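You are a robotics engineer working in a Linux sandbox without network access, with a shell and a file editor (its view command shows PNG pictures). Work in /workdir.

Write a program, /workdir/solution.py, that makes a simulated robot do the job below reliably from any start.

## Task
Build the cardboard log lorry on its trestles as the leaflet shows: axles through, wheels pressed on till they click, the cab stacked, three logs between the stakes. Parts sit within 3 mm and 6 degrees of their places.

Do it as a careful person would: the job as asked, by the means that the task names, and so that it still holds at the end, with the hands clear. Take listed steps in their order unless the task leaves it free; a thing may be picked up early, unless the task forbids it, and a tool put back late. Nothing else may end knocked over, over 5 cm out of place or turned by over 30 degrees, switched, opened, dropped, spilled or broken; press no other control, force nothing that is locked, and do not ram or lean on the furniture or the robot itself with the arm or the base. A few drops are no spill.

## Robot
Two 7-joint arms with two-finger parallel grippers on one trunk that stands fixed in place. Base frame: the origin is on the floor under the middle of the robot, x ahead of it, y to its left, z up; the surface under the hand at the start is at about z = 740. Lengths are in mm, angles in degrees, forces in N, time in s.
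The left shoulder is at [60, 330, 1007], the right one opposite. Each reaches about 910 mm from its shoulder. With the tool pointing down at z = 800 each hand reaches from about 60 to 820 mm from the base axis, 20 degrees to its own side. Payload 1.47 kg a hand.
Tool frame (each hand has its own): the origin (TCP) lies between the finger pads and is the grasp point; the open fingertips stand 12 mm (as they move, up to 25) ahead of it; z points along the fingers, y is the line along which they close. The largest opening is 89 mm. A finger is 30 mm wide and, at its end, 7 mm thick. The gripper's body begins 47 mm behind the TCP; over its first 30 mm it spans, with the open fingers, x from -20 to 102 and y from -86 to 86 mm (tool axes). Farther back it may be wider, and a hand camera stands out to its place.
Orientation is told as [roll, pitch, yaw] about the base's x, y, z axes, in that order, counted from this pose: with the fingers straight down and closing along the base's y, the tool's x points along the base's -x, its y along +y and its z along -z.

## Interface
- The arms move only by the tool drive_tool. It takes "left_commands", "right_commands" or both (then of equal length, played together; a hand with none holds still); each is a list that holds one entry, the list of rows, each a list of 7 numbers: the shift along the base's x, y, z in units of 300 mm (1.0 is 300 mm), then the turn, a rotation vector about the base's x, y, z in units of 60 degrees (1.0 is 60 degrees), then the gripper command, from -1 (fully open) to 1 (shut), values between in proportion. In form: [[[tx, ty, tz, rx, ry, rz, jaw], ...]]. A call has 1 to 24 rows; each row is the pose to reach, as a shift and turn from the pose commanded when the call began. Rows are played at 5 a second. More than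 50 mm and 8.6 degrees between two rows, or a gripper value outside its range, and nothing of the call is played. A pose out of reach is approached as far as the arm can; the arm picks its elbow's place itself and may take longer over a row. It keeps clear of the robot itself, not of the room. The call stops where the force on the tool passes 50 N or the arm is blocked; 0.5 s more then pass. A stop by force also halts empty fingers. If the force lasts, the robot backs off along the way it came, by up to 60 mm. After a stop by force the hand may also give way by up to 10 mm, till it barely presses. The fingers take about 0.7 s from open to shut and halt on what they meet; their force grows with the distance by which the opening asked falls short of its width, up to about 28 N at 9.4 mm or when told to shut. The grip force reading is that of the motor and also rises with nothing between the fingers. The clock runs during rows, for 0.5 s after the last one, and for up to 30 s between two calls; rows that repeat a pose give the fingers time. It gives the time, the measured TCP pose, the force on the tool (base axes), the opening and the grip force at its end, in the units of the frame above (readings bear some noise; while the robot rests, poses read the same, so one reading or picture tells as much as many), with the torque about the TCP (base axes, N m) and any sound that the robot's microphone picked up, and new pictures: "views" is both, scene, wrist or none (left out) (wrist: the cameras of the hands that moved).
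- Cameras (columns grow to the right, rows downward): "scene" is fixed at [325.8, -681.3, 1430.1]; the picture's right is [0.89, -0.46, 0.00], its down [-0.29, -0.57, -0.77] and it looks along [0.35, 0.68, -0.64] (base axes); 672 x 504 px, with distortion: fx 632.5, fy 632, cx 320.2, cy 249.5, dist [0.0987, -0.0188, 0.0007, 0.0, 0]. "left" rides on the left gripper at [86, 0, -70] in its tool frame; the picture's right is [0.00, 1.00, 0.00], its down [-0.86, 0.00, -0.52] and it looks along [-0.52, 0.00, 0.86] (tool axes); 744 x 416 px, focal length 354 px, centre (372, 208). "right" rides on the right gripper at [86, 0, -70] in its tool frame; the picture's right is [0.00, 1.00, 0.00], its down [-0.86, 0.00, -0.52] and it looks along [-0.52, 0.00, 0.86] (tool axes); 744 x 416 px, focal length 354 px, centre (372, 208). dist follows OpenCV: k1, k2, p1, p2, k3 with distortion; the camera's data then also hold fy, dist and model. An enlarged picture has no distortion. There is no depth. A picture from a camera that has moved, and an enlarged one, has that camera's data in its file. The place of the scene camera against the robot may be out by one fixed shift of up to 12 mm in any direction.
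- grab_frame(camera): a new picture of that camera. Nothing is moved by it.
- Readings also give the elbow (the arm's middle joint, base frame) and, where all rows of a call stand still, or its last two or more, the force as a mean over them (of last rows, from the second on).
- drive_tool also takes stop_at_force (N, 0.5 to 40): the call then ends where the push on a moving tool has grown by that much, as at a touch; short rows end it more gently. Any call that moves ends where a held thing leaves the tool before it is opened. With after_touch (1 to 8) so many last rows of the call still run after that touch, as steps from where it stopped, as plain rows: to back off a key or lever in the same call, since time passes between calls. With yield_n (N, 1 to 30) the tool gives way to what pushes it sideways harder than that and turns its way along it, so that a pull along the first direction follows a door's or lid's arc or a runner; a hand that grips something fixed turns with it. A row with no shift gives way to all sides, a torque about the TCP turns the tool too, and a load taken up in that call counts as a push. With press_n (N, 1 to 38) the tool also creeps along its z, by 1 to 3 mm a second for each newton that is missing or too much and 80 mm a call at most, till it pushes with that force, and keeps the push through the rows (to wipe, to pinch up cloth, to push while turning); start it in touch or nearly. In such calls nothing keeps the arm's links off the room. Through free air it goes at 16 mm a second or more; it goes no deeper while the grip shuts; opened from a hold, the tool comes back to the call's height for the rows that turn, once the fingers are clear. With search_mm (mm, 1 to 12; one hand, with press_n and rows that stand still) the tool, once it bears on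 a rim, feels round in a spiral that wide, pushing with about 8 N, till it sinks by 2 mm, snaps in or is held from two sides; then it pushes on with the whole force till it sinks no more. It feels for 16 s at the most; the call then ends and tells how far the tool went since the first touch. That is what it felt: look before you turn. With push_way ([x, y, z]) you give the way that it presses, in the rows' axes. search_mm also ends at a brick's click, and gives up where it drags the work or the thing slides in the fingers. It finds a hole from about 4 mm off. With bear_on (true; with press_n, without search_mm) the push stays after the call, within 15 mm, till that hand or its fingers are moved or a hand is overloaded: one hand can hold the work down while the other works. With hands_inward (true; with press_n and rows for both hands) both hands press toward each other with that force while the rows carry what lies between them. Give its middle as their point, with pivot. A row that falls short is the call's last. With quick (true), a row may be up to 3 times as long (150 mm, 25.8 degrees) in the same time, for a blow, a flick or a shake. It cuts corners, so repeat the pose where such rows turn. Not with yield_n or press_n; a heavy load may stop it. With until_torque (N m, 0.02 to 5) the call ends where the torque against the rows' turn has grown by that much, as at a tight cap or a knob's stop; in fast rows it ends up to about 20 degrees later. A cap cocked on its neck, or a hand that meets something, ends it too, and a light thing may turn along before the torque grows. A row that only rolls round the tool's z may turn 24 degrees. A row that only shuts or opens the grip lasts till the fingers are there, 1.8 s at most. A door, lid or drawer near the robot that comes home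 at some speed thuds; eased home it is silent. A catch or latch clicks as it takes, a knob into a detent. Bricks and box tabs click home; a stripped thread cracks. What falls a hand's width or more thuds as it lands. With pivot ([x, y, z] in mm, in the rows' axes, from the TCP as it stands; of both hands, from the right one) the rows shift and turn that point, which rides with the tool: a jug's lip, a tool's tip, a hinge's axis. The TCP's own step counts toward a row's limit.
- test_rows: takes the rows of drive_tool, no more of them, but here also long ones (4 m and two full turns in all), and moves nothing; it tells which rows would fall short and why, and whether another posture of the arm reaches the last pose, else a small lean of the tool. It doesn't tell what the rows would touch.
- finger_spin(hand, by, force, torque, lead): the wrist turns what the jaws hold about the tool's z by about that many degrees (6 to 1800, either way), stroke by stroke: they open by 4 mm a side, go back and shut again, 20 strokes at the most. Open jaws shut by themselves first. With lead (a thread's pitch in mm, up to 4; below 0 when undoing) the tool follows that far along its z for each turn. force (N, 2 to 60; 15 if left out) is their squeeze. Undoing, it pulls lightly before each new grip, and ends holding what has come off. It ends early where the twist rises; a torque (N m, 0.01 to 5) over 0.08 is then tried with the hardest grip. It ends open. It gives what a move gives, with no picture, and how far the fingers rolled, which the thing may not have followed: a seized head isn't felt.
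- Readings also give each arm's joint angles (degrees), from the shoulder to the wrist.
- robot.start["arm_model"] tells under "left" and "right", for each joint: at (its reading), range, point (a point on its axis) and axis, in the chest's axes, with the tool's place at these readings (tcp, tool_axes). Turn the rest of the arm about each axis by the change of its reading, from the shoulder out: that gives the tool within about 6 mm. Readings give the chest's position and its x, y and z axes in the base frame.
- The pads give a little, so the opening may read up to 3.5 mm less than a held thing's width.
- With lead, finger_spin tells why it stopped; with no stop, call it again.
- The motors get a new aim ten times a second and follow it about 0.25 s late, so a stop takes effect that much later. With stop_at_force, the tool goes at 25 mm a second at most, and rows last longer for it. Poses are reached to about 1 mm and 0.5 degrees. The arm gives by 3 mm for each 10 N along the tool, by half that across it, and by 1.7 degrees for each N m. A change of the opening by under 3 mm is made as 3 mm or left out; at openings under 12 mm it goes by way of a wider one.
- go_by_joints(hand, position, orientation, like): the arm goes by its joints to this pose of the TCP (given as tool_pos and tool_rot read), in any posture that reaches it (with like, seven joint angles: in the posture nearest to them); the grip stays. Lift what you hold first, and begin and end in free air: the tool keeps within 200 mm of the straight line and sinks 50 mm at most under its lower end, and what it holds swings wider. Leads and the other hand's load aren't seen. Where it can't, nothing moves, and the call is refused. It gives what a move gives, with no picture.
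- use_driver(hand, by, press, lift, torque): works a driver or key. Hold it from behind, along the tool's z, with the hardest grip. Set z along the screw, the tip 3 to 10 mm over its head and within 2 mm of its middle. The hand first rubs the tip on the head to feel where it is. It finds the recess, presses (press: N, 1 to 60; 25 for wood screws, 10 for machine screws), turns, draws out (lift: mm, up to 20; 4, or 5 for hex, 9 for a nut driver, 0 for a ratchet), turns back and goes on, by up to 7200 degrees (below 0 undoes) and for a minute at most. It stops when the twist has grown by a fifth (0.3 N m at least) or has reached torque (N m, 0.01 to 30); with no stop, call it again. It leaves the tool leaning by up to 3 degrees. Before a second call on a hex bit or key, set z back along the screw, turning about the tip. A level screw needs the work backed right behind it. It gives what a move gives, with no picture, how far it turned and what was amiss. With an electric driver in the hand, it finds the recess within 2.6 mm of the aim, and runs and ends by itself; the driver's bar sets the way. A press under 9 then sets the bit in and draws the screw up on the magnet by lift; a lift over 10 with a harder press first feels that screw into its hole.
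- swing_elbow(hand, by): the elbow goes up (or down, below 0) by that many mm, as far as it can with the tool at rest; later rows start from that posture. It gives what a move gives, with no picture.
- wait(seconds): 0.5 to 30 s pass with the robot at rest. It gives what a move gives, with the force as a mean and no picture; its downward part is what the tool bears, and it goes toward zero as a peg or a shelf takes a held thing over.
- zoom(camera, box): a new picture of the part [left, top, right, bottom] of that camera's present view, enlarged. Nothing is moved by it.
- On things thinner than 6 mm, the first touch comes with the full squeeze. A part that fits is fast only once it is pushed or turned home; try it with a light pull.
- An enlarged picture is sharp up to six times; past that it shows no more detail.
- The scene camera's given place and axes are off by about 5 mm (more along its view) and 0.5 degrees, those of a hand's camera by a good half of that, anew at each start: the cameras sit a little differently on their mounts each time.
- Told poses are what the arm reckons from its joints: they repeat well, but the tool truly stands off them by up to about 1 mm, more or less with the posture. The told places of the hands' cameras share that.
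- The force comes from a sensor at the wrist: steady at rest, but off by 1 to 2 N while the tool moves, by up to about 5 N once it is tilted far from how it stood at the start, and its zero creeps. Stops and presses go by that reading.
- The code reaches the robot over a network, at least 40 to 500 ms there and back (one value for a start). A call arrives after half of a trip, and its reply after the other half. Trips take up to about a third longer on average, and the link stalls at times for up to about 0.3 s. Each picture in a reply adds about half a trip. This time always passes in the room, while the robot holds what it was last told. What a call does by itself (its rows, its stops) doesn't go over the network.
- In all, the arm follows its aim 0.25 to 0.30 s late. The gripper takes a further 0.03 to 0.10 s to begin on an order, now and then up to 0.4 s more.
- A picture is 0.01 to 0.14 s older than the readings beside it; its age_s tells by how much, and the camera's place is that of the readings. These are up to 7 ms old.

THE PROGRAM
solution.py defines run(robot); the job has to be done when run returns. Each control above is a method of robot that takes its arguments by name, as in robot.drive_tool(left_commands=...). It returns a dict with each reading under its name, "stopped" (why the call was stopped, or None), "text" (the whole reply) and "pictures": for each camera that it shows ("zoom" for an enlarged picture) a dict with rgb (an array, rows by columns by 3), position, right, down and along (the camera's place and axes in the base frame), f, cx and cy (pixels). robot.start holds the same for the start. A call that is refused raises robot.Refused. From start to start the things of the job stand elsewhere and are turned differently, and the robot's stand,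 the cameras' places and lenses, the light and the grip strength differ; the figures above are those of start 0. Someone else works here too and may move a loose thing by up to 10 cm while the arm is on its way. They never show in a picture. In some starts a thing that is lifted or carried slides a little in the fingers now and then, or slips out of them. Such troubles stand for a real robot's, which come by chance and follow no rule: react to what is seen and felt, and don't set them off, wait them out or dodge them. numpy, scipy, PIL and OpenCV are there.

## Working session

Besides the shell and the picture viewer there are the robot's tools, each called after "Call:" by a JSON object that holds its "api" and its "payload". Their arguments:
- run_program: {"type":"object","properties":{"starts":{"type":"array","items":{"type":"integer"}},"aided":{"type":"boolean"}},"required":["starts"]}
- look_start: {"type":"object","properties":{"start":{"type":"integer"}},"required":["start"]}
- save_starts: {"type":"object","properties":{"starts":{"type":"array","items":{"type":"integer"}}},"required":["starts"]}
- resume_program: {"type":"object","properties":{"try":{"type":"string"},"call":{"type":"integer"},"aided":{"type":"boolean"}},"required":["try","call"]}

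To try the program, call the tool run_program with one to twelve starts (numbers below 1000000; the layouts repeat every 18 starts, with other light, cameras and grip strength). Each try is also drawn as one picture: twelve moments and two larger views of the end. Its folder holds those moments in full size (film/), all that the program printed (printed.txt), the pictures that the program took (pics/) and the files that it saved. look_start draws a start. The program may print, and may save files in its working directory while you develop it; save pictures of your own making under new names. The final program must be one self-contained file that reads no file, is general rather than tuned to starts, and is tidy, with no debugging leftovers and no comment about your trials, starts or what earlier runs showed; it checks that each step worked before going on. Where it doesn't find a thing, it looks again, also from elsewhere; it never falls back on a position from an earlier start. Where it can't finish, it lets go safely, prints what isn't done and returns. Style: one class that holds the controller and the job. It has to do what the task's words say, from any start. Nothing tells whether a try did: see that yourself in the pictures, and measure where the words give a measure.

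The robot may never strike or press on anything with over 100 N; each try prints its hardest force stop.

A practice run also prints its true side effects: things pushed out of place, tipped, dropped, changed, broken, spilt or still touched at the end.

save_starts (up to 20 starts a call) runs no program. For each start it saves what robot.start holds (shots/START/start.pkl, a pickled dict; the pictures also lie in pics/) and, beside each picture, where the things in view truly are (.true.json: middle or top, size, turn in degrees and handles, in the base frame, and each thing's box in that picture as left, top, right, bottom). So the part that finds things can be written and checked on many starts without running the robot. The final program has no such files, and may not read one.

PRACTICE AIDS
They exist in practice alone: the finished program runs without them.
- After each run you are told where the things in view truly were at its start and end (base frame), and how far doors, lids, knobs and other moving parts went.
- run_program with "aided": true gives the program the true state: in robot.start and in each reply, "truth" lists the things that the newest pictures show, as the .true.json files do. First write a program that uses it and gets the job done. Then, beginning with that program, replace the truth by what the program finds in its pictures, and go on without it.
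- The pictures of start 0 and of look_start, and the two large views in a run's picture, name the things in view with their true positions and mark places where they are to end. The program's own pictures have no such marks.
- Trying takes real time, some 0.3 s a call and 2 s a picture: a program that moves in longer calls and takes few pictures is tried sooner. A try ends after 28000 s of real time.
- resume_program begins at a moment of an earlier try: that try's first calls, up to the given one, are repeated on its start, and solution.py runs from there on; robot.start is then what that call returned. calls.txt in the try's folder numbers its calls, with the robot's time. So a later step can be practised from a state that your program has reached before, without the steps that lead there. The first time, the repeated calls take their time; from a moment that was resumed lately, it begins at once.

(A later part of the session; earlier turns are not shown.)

```bash
cd /workdir/dev && ls -la && wc -l a_geom.py b_kit.py c_ctrl.py d_job.py dbg.py && cat d_job.py
```

```text
total 228
drwxr-xr-x 2 agent agent  4096 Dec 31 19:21 .
drwxr-xr-x 7 agent agent  4096 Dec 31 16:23 ..
-rw-r--r-- 1 agent agent 30084 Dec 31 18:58 a_geom.py
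-rw-r--r-- 1 agent agent  7072 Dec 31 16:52 b_ctrl.py
-rw-r--r-- 1 agent agent  4541 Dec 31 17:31 b_kit.py
-rw-r--r-- 1 agent agent 19121 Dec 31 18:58 c_ctrl.py
-rw-r--r-- 1 agent agent 17767 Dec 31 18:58 d_job.py
-rw-r--r-- 1 agent agent  1584 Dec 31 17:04 data.py
-rw-r--r-- 1 agent agent  6168 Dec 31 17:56 dbg.py
-rw-r--r-- 1 agent agent  1260 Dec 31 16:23 e1.py
-rw-r--r-- 1 agent agent  2229 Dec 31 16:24 e2.py
-rw-r--r-- 1 agent agent  1374 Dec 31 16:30 e3.py
-rw-r--r-- 1 agent agent  1729 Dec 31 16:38 e4.py
-rw-r--r-- 1 agent agent   407 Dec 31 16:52 e5.py
-rw-r--r-- 1 agent agent   714 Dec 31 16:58 e6.py
-rw-r--r-- 1 agent agent   644 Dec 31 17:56 ed.py
-rwxr-xr-x 1 agent agent   626 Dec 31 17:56 lg.sh
-rw-r--r-- 1 agent agent  3020 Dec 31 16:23 lib0.py
-rw-r--r-- 1 agent agent  3642 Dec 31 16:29 meas.py
-rw-r--r-- 1 agent agent   747 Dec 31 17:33 mk.py
-rw-r--r-- 1 agent agent   496 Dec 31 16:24 mont.py
-rw-r--r-- 1 agent agent 16843 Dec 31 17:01 old_a_geom.py
-rw-r--r-- 1 agent agent  7072 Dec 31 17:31 old_b_ctrl.py
-rwxr-xr-x 1 agent agent   405 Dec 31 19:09 pl.sh
-rw-r--r-- 1 agent agent  1494 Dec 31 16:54 t_col.py
-rw-r--r-- 1 agent agent  1389 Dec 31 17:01 t_find.py
-rw-r--r-- 1 agent agent  1334 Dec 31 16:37 t_grid.py
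-rw-r--r-- 1 agent agent   358 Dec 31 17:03 t_l.py
-rw-r--r-- 1 agent agent   681 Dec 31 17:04 t_loc.py
-rw-r--r-- 1 agent agent  7520 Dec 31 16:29 vis0.py
-rw-r--r-- 1 agent agent   853 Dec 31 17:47 x1.py
-rw-r--r-- 1 agent agent  1807 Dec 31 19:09 x2.py
-rw-r--r-- 1 agent agent  1527 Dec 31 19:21 x3.py
  630 a_geom.py
   93 b_kit.py
  362 c_ctrl.py
  341 d_job.py
  131 dbg.py
 1557 total

    # ------------------------------------------------------------------------------------------ planning

    def stance(self, hand, part, frame, grasp, opening, way, near):
        """The cheapest way to have the part at that pose in this grasp: cost, the tool's pose, its least gap.

        Loose cab blocks in the way count for less than other things, since they can be set aside.
        """
        movable = [other for other in self.loose("bonnet", "window") if other is not part]
        fixed = self.obstacles(part, *movable)
        soft = [solid for other in movable for solid in part_boxes(other.kind, other.pose)]
        cloud = skin(hand_boxes(np.eye(4), opening))
        best = (np.inf, None, -np.inf)
        for same in symmetries(part.kind):
            tool = level(part.kind, frame) @ same @ grasp
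            cost = (0.03 * angle(tool[:3, 2], -Z) + 0.15 * abs(90 - angle(tool[:3, 1], Z))
                    + 0.01 * abs(self.wrist(hand, tool)[0] - self.wrist(hand, near)[0])
                    + 0.1 * max(abs(self.wrist(hand, tool)[0] - 180) - 135, 0))
            if cost < best[0] and self.reaches(hand, tool) and abs(tool[2, 1]) < 0.7:
                back = self.way_up(tool) if way is None else way
                points = np.vstack([apply(tool, cloud) + k * back for k in (0, 8, 20)])
                room = gaps(points, fixed)
                cost += np.sum(0.2 * np.maximum(7 - room, 0) + 25 * np.maximum(0.6 - room, 0))
                cost += np.sum(np.clip(2 * (7 - gaps(points, soft)), 0, 14))
                if cost < best[0]:
                    best = (cost, tool, room.min())
        return best

    @staticmethod
    def way_up(tool):
        """The steepest way along which open fingers leave what lies between them."""
        return unit(Z - tool[:3, 1] * tool[2, 1])

    def plan(self, hand, part, goal, way):
        """The best grasp with which the hand can both take the part and hold it at the goal."""
        best = SimpleNamespace(cost=np.inf)
        for grasp, width, cost in grasps(part.kind):
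            if cost < best.cost:
                pick = self.stance(hand, part, part.pose, grasp, width + 9, None, self.tool(hand))
                if cost + pick[0] < best.cost:
                    put = self.stance(hand, part, goal, grasp, width + 3, way, pick[1])
                    if cost + pick[0] + put[0] < best.cost:
                        best = SimpleNamespace(cost=cost + pick[0] + put[0], hand=hand, grasp=grasp, width=width,
                                               pick=pick[1], put=put[1], room=pick[2])
        return best

    def seat_pose(self, seat):
        """Where the seat now is; a wheel's seat is on its axle."""
        if seat.kind == "wheel":
            return self.axle_of(seat).pose @ pose(-2 * WHEEL_Y * Y)
        return self.chassis.pose @ seat.pose

    def axle_of(self, seat):
        return next(other.part for other in self.seats if other.kind == "axle" and other.pose[0, 3] == seat.pose[0, 3])

    def hand_at(self, frame):
        return "left" if frame[1, 3] > 0 else "right"

    def work_zones(self):
        """The room that axles and wheels need, where they lie and on their way to the chassis."""
        zones = [box(level(part.kind, part.pose), (-34, -34, -25), (34, 34, 25)) for part in self.loose("wheel", "axle")]
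        for seat in self.seats:
            if seat.part is None and seat.kind in ("wheel", "axle"):
                zones.append(box(self.chassis.pose @ seat.pose, (-32, 0, -25), (32, seat.way[1] * (seat.mouth + 45), 25)))
        return zones

    def free_spot(self, part, hand):
        """A clear place on the hand's side of the mat to lay the part, resting as it should."""
        rest, _ = resting_poses(part.kind)[0 if part.kind != "roof" else 1]
        spots = lattice(np.arange(-110, 111, 10), SIDE[hand] * np.arange(-60, 311, 10), [20])
        room = np.minimum(distances(spots, self.things(part) + self.holders), distances(spots, self.work_zones()) + 12)
        spot = spots[np.argmax(np.minimum(room, 66) - 0.01 * norm(spots - part.pose[:3, 3]))]
        return pose(spot * [1, 1, 0] - middle_of(part.kind) * [1, 1, 0]) @ rest

    # ------------------------------------------------------------------------------------------ handling

    def pick(self, part, plan):
        """Take the part as planned. Tells whether the hand now holds it."""
        hand, up = plan.hand, self.way_up(plan.pick)
        part.pose = plan.pick @ inv(plan.grasp)
        self.gap[hand] = WIDE_OPEN if part.kind in BLOCKS else plan.width + 24
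        if not self.travel(hand, moved(plan.pick, (62 - min(plan.pick[2, 3], 35)) * up + 15 * Z), [plan.pick]):
            return False
        if not self.refit(self.close_ups([self.look(hand)], part), part, (3, 3, 0.4, 0.5, 0.5, 3)):
            self.forget(part)
            return False
        tool = part.pose @ plan.grasp
        self.gap[hand] = plan.width + 9
        self.steer(hand, moved(tool, 24 * up))
        if not self.steer(hand, tool, pace=5, stop_at_force=TOUCH):
            self.back_off(hand, 40 * up)
            self.forget(part)
            return False
        grasp = inv(part.pose) @ self.tool(hand)
        self.grip(hand, max(plan.width - SQUEEZE[part.kind], 0))
        force, opening = self.reply[hand + "_grasp_force"], self.opening(hand)
        self.load[hand], part.state = SimpleNamespace(part=part, grasp=grasp, force=force, opening=opening,
                                                      width=plan.width), "held"
        if force < 3 or not 0.4 * plan.width < opening < plan.width + 2:
            self.lose(hand)
            return False
        self.back_off(hand, 18 * Z, pace=5)
        return True

    def let_go(self, hand, state):
        load, self.load[hand] = self.load[hand], None
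        load.part.pose, load.part.state = self.tool(hand) @ inv(load.grasp), state
        self.grip(hand, load.width + (3 if load.width > 12 else 8))

    def lose(self, hand):
        """Give up a load that is not in the fingers as it should be, and draw the hand back."""
        part = self.load[hand].part
        self.let_go(hand, "loose")
        self.forget(part)
        self.back_off(hand, 45 * Z)

    def lay_down(self, hand, goal):
        """Set the load down on the mat."""
        load = self.load[hand]
        tool = self.stance(hand, load.part, goal, load.grasp, load.width + 3, None, self.tool(hand))[1]
        if tool is None or not self.travel(hand, moved(tool, 50 * Z), [tool]):
            return False
        self.move(hand, moved(tool, 0.3 * Z), pace=5, stop_at_force=TOUCH)
        self.let_go(hand, "loose")
        self.back_off(hand, 15 * Z, 30 * Z)
        return True

    def set_aside(self, part):
        hand = self.hand_at(part.pose)
        spot = self.free_spot(part, hand)
        goals = [moved(spot @ pose(middle_of(part.kind)), turn=yaw * Z) @ pose(-middle_of(part.kind)) for yaw in (0, 90, 180, 270)]
        plan, goal = min(((self.plan(hand, part, goal, None), goal) for goal in goals), key=lambda entry: entry[0].cost)
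        if np.isfinite(plan.cost) and self.pick(part, plan) and not self.lay_down(hand, goal):
            self.lose(hand)

    def in_the_way(self, part, seat, plan):
        """A loose block that hinders this plan, if there is one."""
        needed = hand_boxes(plan.pick, plan.width + 9) + (self.work_zones() if seat.kind in ("wheel", "axle") else [])
        for other in self.loose("bonnet", "window"):
            if other is not part and gaps(skin(part_boxes(other.kind, other.pose)), needed).min() < 1.5:
                return other
        return None

    def release_pose(self, hand, seat, way):
        """The tool's pose at which the load is let go, and how far short of its seat that is."""
        load = self.load[hand]
        for short in seat.shorts:
            _, tool, room = self.stance(hand, load.part, moved(self.seat_pose(seat), short * way), load.grasp,
                                        load.width + 3, way, self.tool(hand))
            if room > 0.4:
                return tool, short
        return None, 0

    def hover(self, hand, ready, way, tool):
        """Bring the load to the pose from which it goes in along `way` till the tool is at `tool`."""
        if norm((ready - self.tool(hand))[:3, 3]) < 15:
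            return True
        if way[2] > 0.5:
            return self.travel(hand, ready, [tool])
        if not self.travel(hand, moved(ready, 40 * Z), [tool]):
            return False
        if not self.move(hand, ready, pace=5, stop_at_force=TOUCH):
            self.back_off(hand, 45 * Z)
            return False
        return True

    def insert(self, hand, seat):
        """Bring the load to its seat, sight it in, slide it home and let go. Tells whether all of that went well."""
        load, helper = self.load[hand], OTHER[hand]
        part, way = load.part, self.chassis.pose[:3, :3] @ seat.way
        for _ in range(4):
            tool, short = self.release_pose(hand, seat, way)
            if tool is None:
                return False
            ready = moved(tool, (seat.mouth + 12 - short) * way)
            near, peg = self.tool(helper), np.zeros((0, 3))
            if seat.kind == "wheel":
                axle = self.axle_of(seat)
                near, peg = pusher(axle.pose, Y), apply(axle.pose, [(0, k - AXLE_TIP, 4.5) for k in (0, 8)])
            post = self.vantage(helper, part.kind, ready @ inv(load.grasp), [ready, tool], near, peg)
            if post is not None:
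                self.gap[helper] = WIDE_OPEN
                self.travel(helper, post)
            if not self.hover(hand, ready, way, tool):
                return False
            views = self.measure(hand, post is not None) if self.holds(hand) else None
            if views is None:
                return False
            if seat.kind == "wheel":
                self.refit([self.zoom(view, peg, 12) for view in views], axle, (0.5, 2, 0.5, 0.3, 0.01, 0.3))
                self.brace(helper, axle.pose, Y, 0.5)
            tool, short = self.release_pose(hand, seat, way)
            if tool is None or not self.hover(hand, moved(tool, (seat.mouth + 12 - short) * way), way, tool):
                return False
            if self.slide_in(hand, tool, way, seat.mouth - short):
                self.let_go(hand, "fitted")
                part.pose = moved(self.seat_pose(seat), short * way * (way[2] < 0.5))
                self.back_off(hand, *([12 * way, 14 * (way + Z)] if way[2] < 0.5 else [16 * way, 26 * way]))
                return True
            if not self.holds(hand):
                return False
            self.move(hand, moved(self.aimed(hand), ((ready - self.aimed(hand))[:3, 3] @ way) * way), pace=5)
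        return False

    def slide_in(self, hand, tool, way, depth):
        """Steer the load up to the mouth, `depth` before the tool's last pose, and slide it in while it goes lightly."""
        lags = []
        for before in (9, 6, 3):
            aim = moved(tool, np.mean(lags or [self.lag(hand)], axis=0))
            if not self.move(hand, moved(aim, (depth + before) * way), pace=5, stop_at_force=TOUCH):
                return False
            lags.append(self.lag(hand))
        rest, entered = self.force(hand), max(depth - 5, 0)
        for distance, turn in PECKS:
            aim = moved(tool, np.mean(lags, axis=0) + distance * apply(pose(turn=turn * way), unit(np.cross(X, way))))
            going = self.move(hand, moved(aim, (depth + 3) * way), moved(aim, entered * way), pace=1.5, stop_at_force=FIRM)
            if going and (self.force(hand) - rest) @ way < 1.2:
                self.move(hand, aim, pace=4, stop_at_force=FIRM)
                return (self.tool(hand) - tool)[:3, 3] @ way < 1.5
            self.move(hand, moved(aim, (depth + 4) * way), pace=4)
            if not self.holds(hand):
                break
        return False

    def brace(self, hand, hub, way, gap):
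        """Bring the shut fingers to that gap from a wheel's hub, on its side `way`."""
        tool, out = pusher(hub, way), hub[:3, :3] @ way
        self.gap[hand] = 0
        if norm((tool - self.tool(hand))[:3, 3]) > 12:
            self.travel(hand, moved(tool, 14 * out + 35 * Z), [tool])
            self.move(hand, moved(tool, 10 * out), pace=5, stop_at_force=TOUCH)
        return self.steer(hand, moved(tool, gap * out), pace=3, stop_at_force=TOUCH)

    def push_axle(self, hand, seat):
        """Push an axle the rest of its way with the shut fingers."""
        self.brace(hand, seat.part.pose, Y, 2)
        seat.part.pose = self.seat_pose(seat)
        self.steer(hand, pusher(moved(seat.part.pose, 0.4 * seat.part.pose[:3, 1]), Y), pace=3, stop_at_force=FIRM)
        self.back_off(hand, 10 * seat.part.pose[:3, 1], 20 * Z + 10 * seat.part.pose[:3, 1])

    def press_wheel(self, hand, seat):
        """Press the wheel on between both hands, a little harder each time, till it clicks.

        Arms that bear on something also push across, so each step takes that out again.
        """
        axle, helper, edge = self.axle_of(seat), OTHER[hand], 15 * X + fingertip(0) * Z
        self.brace(helper, axle.pose, Y, 0.3)
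        self.brace(hand, seat.part.pose, -Y, 1)
        axis = axle.pose[:3, 1]
        inward, across = {hand: axis, helper: -axis}, np.eye(3) - np.outer(axis, axis)
        rest, start = ({each: read(each) for each in SIDE} for read in (self.force, self.aimed))
        hubs = {each: apply(self.tool(each), edge) for each in SIDE}
        pressure, clicks = 0.0, self.clicks
        for _ in range(24):
            drift = {each: hubs[each] - apply(self.tool(each), edge) for each in SIDE}
            steps = {each: across @ (0.7 * drift[each] + GIVE * (self.force(each) - rest[each])) for each in SIDE}
            for each in SIDE:
                steps[each] += (3 * inward[each] + 0.7 * axis * (axis @ drift[helper]) if pressure > 1.5
                                else 2 * axis * (each == hand))
            going = self.drive({each: [moved(self.aimed(each), share * steps[each]) for share in (0.5, 1)] for each in SIDE})
            pressure = np.mean([(rest[each] - self.force(each)) @ inward[each] for each in SIDE])
            if self.clicks > clicks or pressure > 42 or not going:
                break
        self.drive({each: [moved(start[each], share * (self.aimed(each) - start[each])[:3, 3]) for share in np.linspace(1, 0, 7)]
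                    + [moved(start[each], -k * inward[each] + max(k - 8, 0) * 2 * Z) for k in (3, 8, 14, 20)]
                    for each in SIDE})
        seat.part.pose = self.seat_pose(seat)
        return self.clicks > clicks

    # ------------------------------------------------------------------------------------------ the job

    def check(self, hand, seat):
        """Look whether the seat's part sits in its place."""
        views, part = [self.look(hand)], seat.part
        self.refit_chassis(views)
        if not self.refit(self.close_ups(views, part), part, (2, 2, 1, 1, 1, 1)):
            return False
        goal = self.seat_pose(seat)
        distance, turn = offset(seat.kind, part.pose, goal)
        if seat.kind == "axle":
            part.pose = goal @ pose(apply(inv(goal), part.pose[:3, 3]) * Y)
        return distance < 2.5 and turn < 5

    def install(self, seat):
        """Fetch a part and fit it to the seat; look for it again and start over when that goes wrong."""
        near = self.seat_pose(seat)[:3, 3]
        for _ in range(8):
            if sum(part.kind == seat.kind for part in self.parts) < KIT[seat.kind]:
                self.search(seat.kind, near)
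            way = self.chassis.pose[:3, :3] @ seat.way
            goal = moved(self.seat_pose(seat), seat.shorts[-1] * way)
            options = []
            for part in self.loose(seat.kind):
                hand = self.hand_at(goal if way[2] < 0.5 else part.pose)
                plan = self.plan(hand, part, goal, way)
                options.append((plan.cost + 0.01 * norm((part.pose - goal)[:3, 3]), part, plan))
            if not options:
                break
            cost, part, plan = min(options, key=lambda option: option[0])
            if not np.isfinite(cost):
                break
            hindrance = self.in_the_way(part, seat, plan)
            if hindrance:
                self.set_aside(hindrance)
                continue
            hand, near = plan.hand, part.pose[:3, 3]
            if not self.pick(part, plan):
                continue
            if not self.insert(hand, seat):
                near = self.tool(hand)[:3, 3]
                if not (self.holds(hand) and self.lay_down(hand, self.free_spot(part, hand))):
                    self.lose(hand)
                continue
            seat.part = part
            if seat.kind == "axle":
                self.push_axle(hand, seat)
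            if seat.kind == "wheel":
                self.press_wheel(hand, seat)
            if self.check(hand, seat):
                return
            print("check failed", seat.name)
            return
        raise RuntimeError(f"the {seat.name} could not be fitted")

    def build(self):
        try:
            if self.chassis is None:
                self.survey()
            for seat in self.seats:
                if seat.part is None:
                    self.install(seat)
        except (RuntimeError, self.robot.Refused) as trouble:
            print("Stopped:", trouble)
        for hand in SIDE:
            self.park(hand)
        undone = [seat.name for seat in self.seats if seat.part is None]
        print("Not done: " + ", ".join(undone) if undone else "The lorry is built.")


def run(robot):
    LorryBuilder(robot).build()
```

```bash
cd /workdir/dev && cat c_ctrl.py
```

```text
class LorryBuilder:
    """The controller of both arms, and the job."""

    def __init__(self, robot):
        self.robot = robot
        self.reply = robot.start
        self.aim = {hand: self.told(hand) for hand in SIDE}           # commanded tool poses, base frame
        self.gap = dict.fromkeys(SIDE, WIDE_OPEN)                     # commanded openings
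        self.load = dict.fromkeys(SIDE)                               # what each hand holds, and how
        self.mount, self.world = {}, {}                               # camera on the tool; mat in the base frame
        self.chassis, self.parts, self.holders = None, [], []
        self.seats, self.clicks = leaflet_steps(), 0

    # ------------------------------------------------------------------------------------------ readings

    def told(self, hand):
        """The tool's pose in the base frame, as the arm tells it."""
        frame = pose(self.reply[hand + "_tool_pos"])
        frame[:3, :3] = Rotation.from_euler("xyz", self.reply[hand + "_tool_rot"], degrees=True).as_matrix()
        return frame @ DOWN

    def tool(self, hand):
        return inv(self.world[hand]) @ self.told(hand)

    def aimed(self, hand):
        return inv(self.world[hand]) @ self.aim[hand]

    def opening(self, hand):
        return self.reply[hand + "_grip_width"]

    def force(self, hand):
        return np.array(self.reply[hand + "_contact_force"]) @ self.world[hand][:3, :3]

    def holds(self, hand):
        """Whether the fingers still bear on their load."""
        load = self.load[hand]
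        return self.reply[hand + "_grasp_force"] > 0.4 * load.force and self.opening(hand) > load.opening - 2.5

    # ------------------------------------------------------------------------------------------ room

    def things(self, *without):
        """The boxes of the chassis and of all parts at rest."""
        known = [part for part in [self.chassis] + self.parts if part is not None and part.state != "held"]
        return [solid for part in known if all(part is not other for other in without)
                for solid in part_boxes(part.kind, part.pose)]

    def obstacles(self, *without):
        return self.things(*without) + self.holders + SURROUNDINGS

    def hand_and_load(self, hand, tool):
        load = self.load[hand]
        carried = part_boxes(load.part.kind, tool @ inv(load.grasp)) if load else []
        return hand_boxes(tool, max(self.opening(hand), self.gap[hand])) + carried

    def loose(self, *kinds):
        return [part for part in self.parts if part.state == "loose" and part.kind in kinds]

    # ------------------------------------------------------------------------------------------ moving

    def wrist(self, hand, tool):
        """For a tool pose: the last joint's angle from its end stop, and how far the arm is stretched."""
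        tool = self.world[hand] @ tool
        arm = apply(tool, -WRIST[0] * Z) - SHOULDERS[hand]
        along = arm @ tool[:3, 2]
        stretch = np.hypot(norm(arm - along * tool[:3, 2]) - WRIST[1], along)
        return SIDE[hand] * (yaw_and_lean(tool)[0] - heading(arm)) % 360, stretch

    def reaches(self, hand, tool):
        twist, stretch = self.wrist(hand, tool)
        return 15 < twist < 345 and 210 < stretch < 630 and angle(tool[:3, 2], -Z) < 66

    def drive(self, paths, **options):
        """Play a path of tool poses for each hand named. Tells whether the call ran to its end."""
        commands = {}
        for hand, path in paths.items():
            start, jaw = self.aim[hand], float(np.clip(1 - 2 * self.gap[hand] / WIDE_OPEN, -1, 1))
            rows = [self.world[hand] @ row for row in path]
            commands[hand + "_commands"] = [[[*map(float, (row[:3, 3] - start[:3, 3]) / 300),
                                              *map(float, turn_of(row @ inv(start)) / 60), jaw] for row in rows]]
        self.reply = self.robot.drive_tool(**commands, **options)
        self.clicks += any(sound in str(self.reply.get("heard")) for sound in ("snap", "click"))
        if self.reply["stopped"]:
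            self.aim = {hand: self.told(hand) for hand in SIDE}
        else:
            self.aim.update({hand: self.world[hand] @ path[-1] for hand, path in paths.items()})
        return not self.reply["stopped"]

    def path(self, hand, stops, pace=40.0):
        """Rows from the commanded pose through the stops; the wrist turns the way that its joint allows."""
        rows = [self.aimed(hand)]
        twist = self.wrist(hand, rows[0])[0]
        twist += 360 * np.round((self.reply[hand + "_joint angles"][6] + 180 - twist) / 360)
        for end in stops:
            start = rows[-1]
            (yaw, lean), (end_yaw, end_lean) = yaw_and_lean(start), yaw_and_lean(end)
            turn, way = (end_yaw - yaw + 180) % 360 - 180, (end - start)[:3, 3]
            if abs(turn) > 5 or norm(way[:2]) > 60:
                end_twist = self.wrist(hand, end)[0]
                turn += 360 * np.round((SIDE[hand] * (end_twist - twist) - turn) / 360)
                twist = end_twist
            count = int(np.ceil(max(norm(way) / pace, np.hypot(turn, norm(end_lean - lean)) / 7.5, 1)))
            rows += [tool_at(start[:3, 3] + way * k, yaw + turn * k, lean + (end_lean - lean) * k)
                     for k in np.arange(1, count + 1) / count]
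        return rows[1:]

    def move(self, hand, *stops, pace=40.0, **options):
        rows = self.path(hand, stops, pace)
        return all(self.drive({hand: rows[k:k + 24]}, **options) for k in range(0, len(rows), 24))

    def lag(self, hand):
        return (self.aimed(hand) - self.tool(hand))[:3, 3]

    def steer(self, hand, goal, **options):
        """Move to the goal, allowing for how far the arm stands off its aim."""
        return self.move(hand, moved(goal, self.lag(hand)), **options)

    def back_off(self, hand, *shifts, pace=12.0):
        """Move by these shifts, one after the other."""
        return self.move(hand, *(moved(self.aimed(hand), by) for by in np.cumsum(shifts, axis=0)), pace=pace)

    def grip(self, hand, opening):
        self.gap[hand] = opening
        self.drive({hand: [self.aimed(hand)]})

    def route(self, hand, goal):
        """The stops of a clear way to the goal: straight, or else up, over and down."""
        start = self.aimed(hand)
        cloud, boxes = skin(self.hand_and_load(hand, np.eye(4))), self.obstacles()

        def clear(rows):
            return all(gaps(apply(row, cloud), boxes).min() > 14 for row in rows)

        if clear([start] + self.path(hand, [goal], 15)):
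            return [goal]
        for height in np.arange(max(start[2, 3], goal[2, 3]), 330, 20):
            stops = [moved(end, (height - end[2, 3]) * Z) for end in (start, goal)]
            if clear([row for row in self.path(hand, stops, 15) if row[2, 3] > height - 0.1]):
                return stops + [goal]
        return [moved(end, (330 - end[2, 3]) * Z) for end in (start, goal)] + [goal]

    def travel(self, hand, goal, then=()):
        """Go through free air to the goal; the other hand makes way for that and for the poses `then`."""
        for _ in range(3):
            stops = self.route(hand, goal)
            cloud = skin(self.hand_and_load(hand, np.eye(4)))
            other = self.hand_and_load(OTHER[hand], self.tool(OTHER[hand]))
            if any(gaps(apply(row, cloud), other).min() < 25 for row in self.path(hand, stops) + list(then)):
                self.park(OTHER[hand])
            self.move(hand, *stops)
            if norm(self.lag(hand)) > 1.6 or norm(turn_of(self.aim[hand] @ inv(self.told(hand)))) > 1:
                self.aim[hand] = self.told(hand)
            if self.load[hand] and not self.holds(hand):
                return False
            miss = inv(goal) @ self.tool(hand)
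            if norm(miss[:3, 3]) < 3 and norm(turn_of(miss)) < 2:
                return True
        return False

    def park(self, hand):
        self.move(hand, *self.route(hand, tool_at((-90, SIDE[hand] * 310, 200), SIDE[hand] * 80)))
        self.aim[hand] = self.told(hand)

    # ------------------------------------------------------------------------------------------ looking

    @staticmethod
    def told_camera(picture):
        frame = pose(picture["position"])
        frame[:3, :3] = Rotation.from_matrix(np.array([picture[k] for k in ("right", "down", "along")]).T).as_matrix()
        return frame

    @staticmethod
    def view_of(picture, camera, blockers=()):
        return SimpleNamespace(rgb=picture["rgb"].astype(np.float32), pose=camera, f=picture["f"], range=np.inf,
                               centre=np.array([picture["cx"], picture["cy"]]), blockers=list(blockers))

    def blockers(self, hand):
        return (finger_boxes(self.tool(hand), self.opening(hand), 1.0)
                + hand_boxes(self.tool(OTHER[hand]), self.opening(OTHER[hand]), 1.0))

    def look(self, hand, doubt=1.5):
        """A picture from the hand, located on the grid; this also corrects where the arm reckons the mat."""
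        picture = self.robot.grab_frame(camera=hand)["pictures"][hand]
        view = self.view_of(picture, self.tool(hand) @ self.mount[hand], self.blockers(hand) + self.things())
        view.hand, view.colours = hand, colours_of(view.rgb)
        if locate(view, doubt):
            self.world[hand] = self.told(hand) @ self.mount[hand] @ inv(view.pose)
        view.blockers = self.blockers(hand)
        return view

    def zoom(self, view, points, margin=6.0):
        """An enlarged picture of those points, from where the view was taken."""
        points = points[in_picture(view, points)]
        if len(points) == 0:
            return view
        pixels, depth = project(view, points)
        size = np.array(view.rgb.shape[1::-1], float)
        low, high = pixels.min(axis=0), pixels.max(axis=0)
        share = max(((high - low + 2 * margin * view.f / depth.mean()) / size).max(), 1 / 6)
        if share > 0.6:
            return view
        half = size / 2 * share
        middle = np.clip((low + high) / 2, half, size - half)
        reply = self.robot.zoom(camera=view.hand, box=[float(v) for v in (*(middle - half), *(middle + half))])
        return self.view_of(reply["pictures"]["zoom"], view.pose, view.blockers)

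    def close_ups(self, views, part):
        return [self.zoom(view, visible_outline(view, part.kind, part.pose, self.things(part))[0]) for view in views]

    def find_mat(self):
        """Place the mat roughly from the first pictures; with too little of it in them, look from higher up."""
        guess = pose((560, 0, TABLE_TOP + MAT_THICKNESS))
        self.world = dict.fromkeys(SIDE, guess)
        pictures = list(self.robot.start["pictures"].values())
        for hand in SIDE:
            self.mount[hand] = inv(self.told(hand)) @ self.told_camera(self.robot.start["pictures"][hand])
        for attempt in range(3):
            views = [self.view_of(picture, inv(guess) @ self.told_camera(picture)) for picture in pictures]
            place, score = mat_place(views, 240, np.arange(-45, 45.1, 1.5))
            if score > 0.6:
                self.world = dict.fromkeys(SIDE, guess @ place)
                return
            for hand in SIDE:
                self.move(hand, tool_at((-200 + 80 * attempt, SIDE[hand] * 250, 400), SIDE[hand] * 15))
                pictures.append(self.robot.grab_frame(camera=hand)["pictures"][hand])
        raise RuntimeError("the mat was not found")

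    @staticmethod
    def round_about(hand, centre, yaws):
        """Tool poses from which the camera looks at the place from several sides."""
        return [tool_at((*centre[:2], 185), SIDE[hand] * yaw) @ pose(95 * X) for yaw in yaws]

    def calibrate(self, hand):
        """Look over the hand's half of the mat, and find from that how its camera truly sits on it."""
        told_mount, samples, views = self.mount[hand], [], []
        for tool, doubt in zip(self.round_about(hand, (-10, SIDE[hand] * 190), (15, 65, 160, 255)), (8, 4, 3, 3)):
            self.travel(hand, tool)
            views.append(self.look(hand, doubt))
            samples.append((self.told(hand), views[-1].pose))
            world = self.world[hand]

            def misfit(x):
                mat, mount = moved(world, x[:3], x[3:6]), moved(told_mount, x[6:9], x[9:])
                errors = [inv(told) @ mat @ camera @ inv(mount) for told, camera in samples]
                return np.concatenate([np.r_[error[:3, 3] / 0.4, turn_of(error) / 0.08] for error in errors]
                                      + [x[6:9] / 4, x[9:] / 0.4, [(mat[2, 3] - TABLE_TOP - MAT_THICKNESS) / 0.8]])

            x = least_squares(misfit, np.zeros(12)).x
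            self.mount[hand] = moved(told_mount, x[6:9], x[9:])
            self.world[hand] = self.told(hand) @ self.mount[hand] @ inv(views[-1].pose)
        return views

    # ------------------------------------------------------------------------------------------ finding parts

    def take_stock(self, views):
        """Forget the loose parts that are no longer where they were, and find those that are missing."""
        for part in self.loose(*KIT):
            score, points = likeness(views, part.kind, part.pose, np.zeros((1, 3)), 1.5, self.things(part))
            if points > 60 and score[0] < 0.55:
                self.forget(part)
        for kind, number in KIT.items():
            missing = number - sum(part.kind == kind for part in self.parts)
            if missing:
                found = find(views, kind, missing, self.things(), resting_poses(kind))
                self.parts += [SimpleNamespace(kind=kind, pose=frame, state="loose") for frame in found]

    def forget(self, part):
        self.parts = [other for other in self.parts if other is not part]

    def search(self, kind, near):
        """Look for a missing part from all sides: round the place given, then over both halves of the mat."""
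        side = np.sign(near[1]) or 1.0
        for centre in (np.clip(near[:2], (-60, -250), (40, 250)), (-10, side * 200), (-10, -side * 200), (0, 0)):
            hand = "left" if centre[1] > 0 else "right"
            self.gap[hand] = WIDE_OPEN
            self.park(OTHER[hand])
            views = []
            for tool in self.round_about(hand, centre, (35, 110, 185, 260)):
                self.travel(hand, tool)
                views.append(self.look(hand))
            self.take_stock(views)
            if sum(part.kind == kind for part in self.parts) == KIT[kind]:
                return

    def survey(self):
        self.find_mat()
        self.park("right")
        views = self.calibrate("left")
        self.park("left")
        views += self.calibrate("right")
        found = find(views, "chassis", 1, [], resting_poses("chassis"))
        if not found:
            raise RuntimeError("the chassis was not found")
        self.chassis = SimpleNamespace(kind="chassis", pose=found[0], state="fitted")
        self.take_stock(views)
        self.holders = [solid for part in self.parts for solid in holder_boxes(part.kind, part.pose)]

    def refit(self, views, part, spread):
        """Fit a part at rest to the views. Tells whether it is there."""
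        found, share, count = fit(views, part.kind, part.pose, spread, others=self.things(part), reaches=(3, 2, 1.2, 0.7, 0.5))
        if share < 0.5 or count < 15:
            return False
        part.pose = found
        return True

    def refit_chassis(self, views):
        """Follow the chassis, which has some play on its trestles, with all that sits on it."""
        before = self.chassis.pose
        self.refit(views, self.chassis, (1, 1, 0.3, 0.3, 0.5, 0.7))
        for part in self.parts:
            if part.state == "fitted":
                part.pose = self.chassis.pose @ inv(before) @ part.pose

    def vantage(self, hand, kind, frame, poses, near, marks):
        """A tool pose like `near` from which this hand sees the marks and a part that the other hand holds.

        It is clear of the other hand at all of its `poses`.
        """
        holder, target = OTHER[hand], apply(frame, middle_of(kind) - 45 * Y * (kind == "axle"))
        taken = [hand_boxes(tool, self.opening(holder)) for tool in poses]
        cloud, things, obstacles = skin(hand_boxes(np.eye(4), WIDE_OPEN)), self.things(), self.obstacles()
        across = np.eye(3) - np.outer(frame[:3, 1], frame[:3, 1]) * (kind in ("axle", *RODS))
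        first = unit(across @ (apply(poses[0], self.mount[holder][:3, 3]) - target))
        best = (-np.inf, None)
        for yaw, slope, distance in lattice(np.arange(0, 360, 15), (28, 40, 52), (250, 330)):
            ahead = apply(pose(turn=yaw * Z), X)
            eye = target + distance * (np.sin(np.radians(slope)) * Z - np.cos(np.radians(slope)) * ahead)
            tool = tool_at(eye, yaw, (52 - slope) * np.cross(ahead, Z)) @ pose(-self.mount[hand][:3, 3])
            if SIDE[hand] * (eye - target)[1] < 50 or not self.reaches(hand, tool) or hidden(marks, eye, things).any():
                continue
            points = apply(frame, outline(kind, apply(inv(frame), eye))[:, :3])
            in_sight = np.sum(~hidden(points, eye, taken[0] + things))
            score = (np.log(1 + in_sight * norm(np.cross(first, unit(across @ (eye - target))))) - distance / 1000
                     - norm((tool - near)[:3, 3]) / 1500 - abs(self.wrist(hand, tool)[0] - self.wrist(hand, near)[0]) / 400)
            if score > best[0]:
                points = apply(tool, cloud)
                if gaps(points, sum(taken, [])).min() > 45 and gaps(points, obstacles).min() > 25:
                    best = (score, tool)
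        return best[1]

    def measure(self, hand, observed):
        """Find how the load truly sits in the fingers, with the other hand's camera too if it is `observed`."""
        load = self.load[hand]
        part, views = load.part, [self.look(each) for each in (hand, OTHER[hand])[:1 + observed]]
        tool, things = self.tool(hand), self.things()
        slides = lattice(np.arange(-20, 21, 2.0), [0], np.arange(-20, 21, 2.0))
        best = (-1.0, None)
        for turn in range(-36, 37, 4):
            guess = tool @ pose(fingertip(load.opening) * Z, turn * Y) @ pose(-fingertip(load.opening) * Z) @ inv(load.grasp)
            scores = likeness(views, part.kind, guess, slides @ tool[:3, :3].T, 1.5 if part.kind == "stake" else 2.5, things)[0]
            scores -= 0.002 * (norm(slides) + abs(turn))
            if scores.max() > best[0]:
                best = (scores.max(), moved(guess, tool[:3, :3] @ slides[scores.argmax()]))
        part.pose = best[1]
        close = self.close_ups(views, part)
        squash = max(1 - self.opening(hand) / load.width, 0) * (part.kind in ("wheel", "axle"))
        part.pose, share, count = fit(close, part.kind, part.pose, (3, 1, 3, 1, 4, 1), tool, things, squash,
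                                      reaches=(3, 2, 1.2, 0.7, 0.5, 0.4))
        load.grasp = inv(part.pose) @ tool
        self.refit_chassis(views)
        return views if share > 0.5 and count > 20 else None
```

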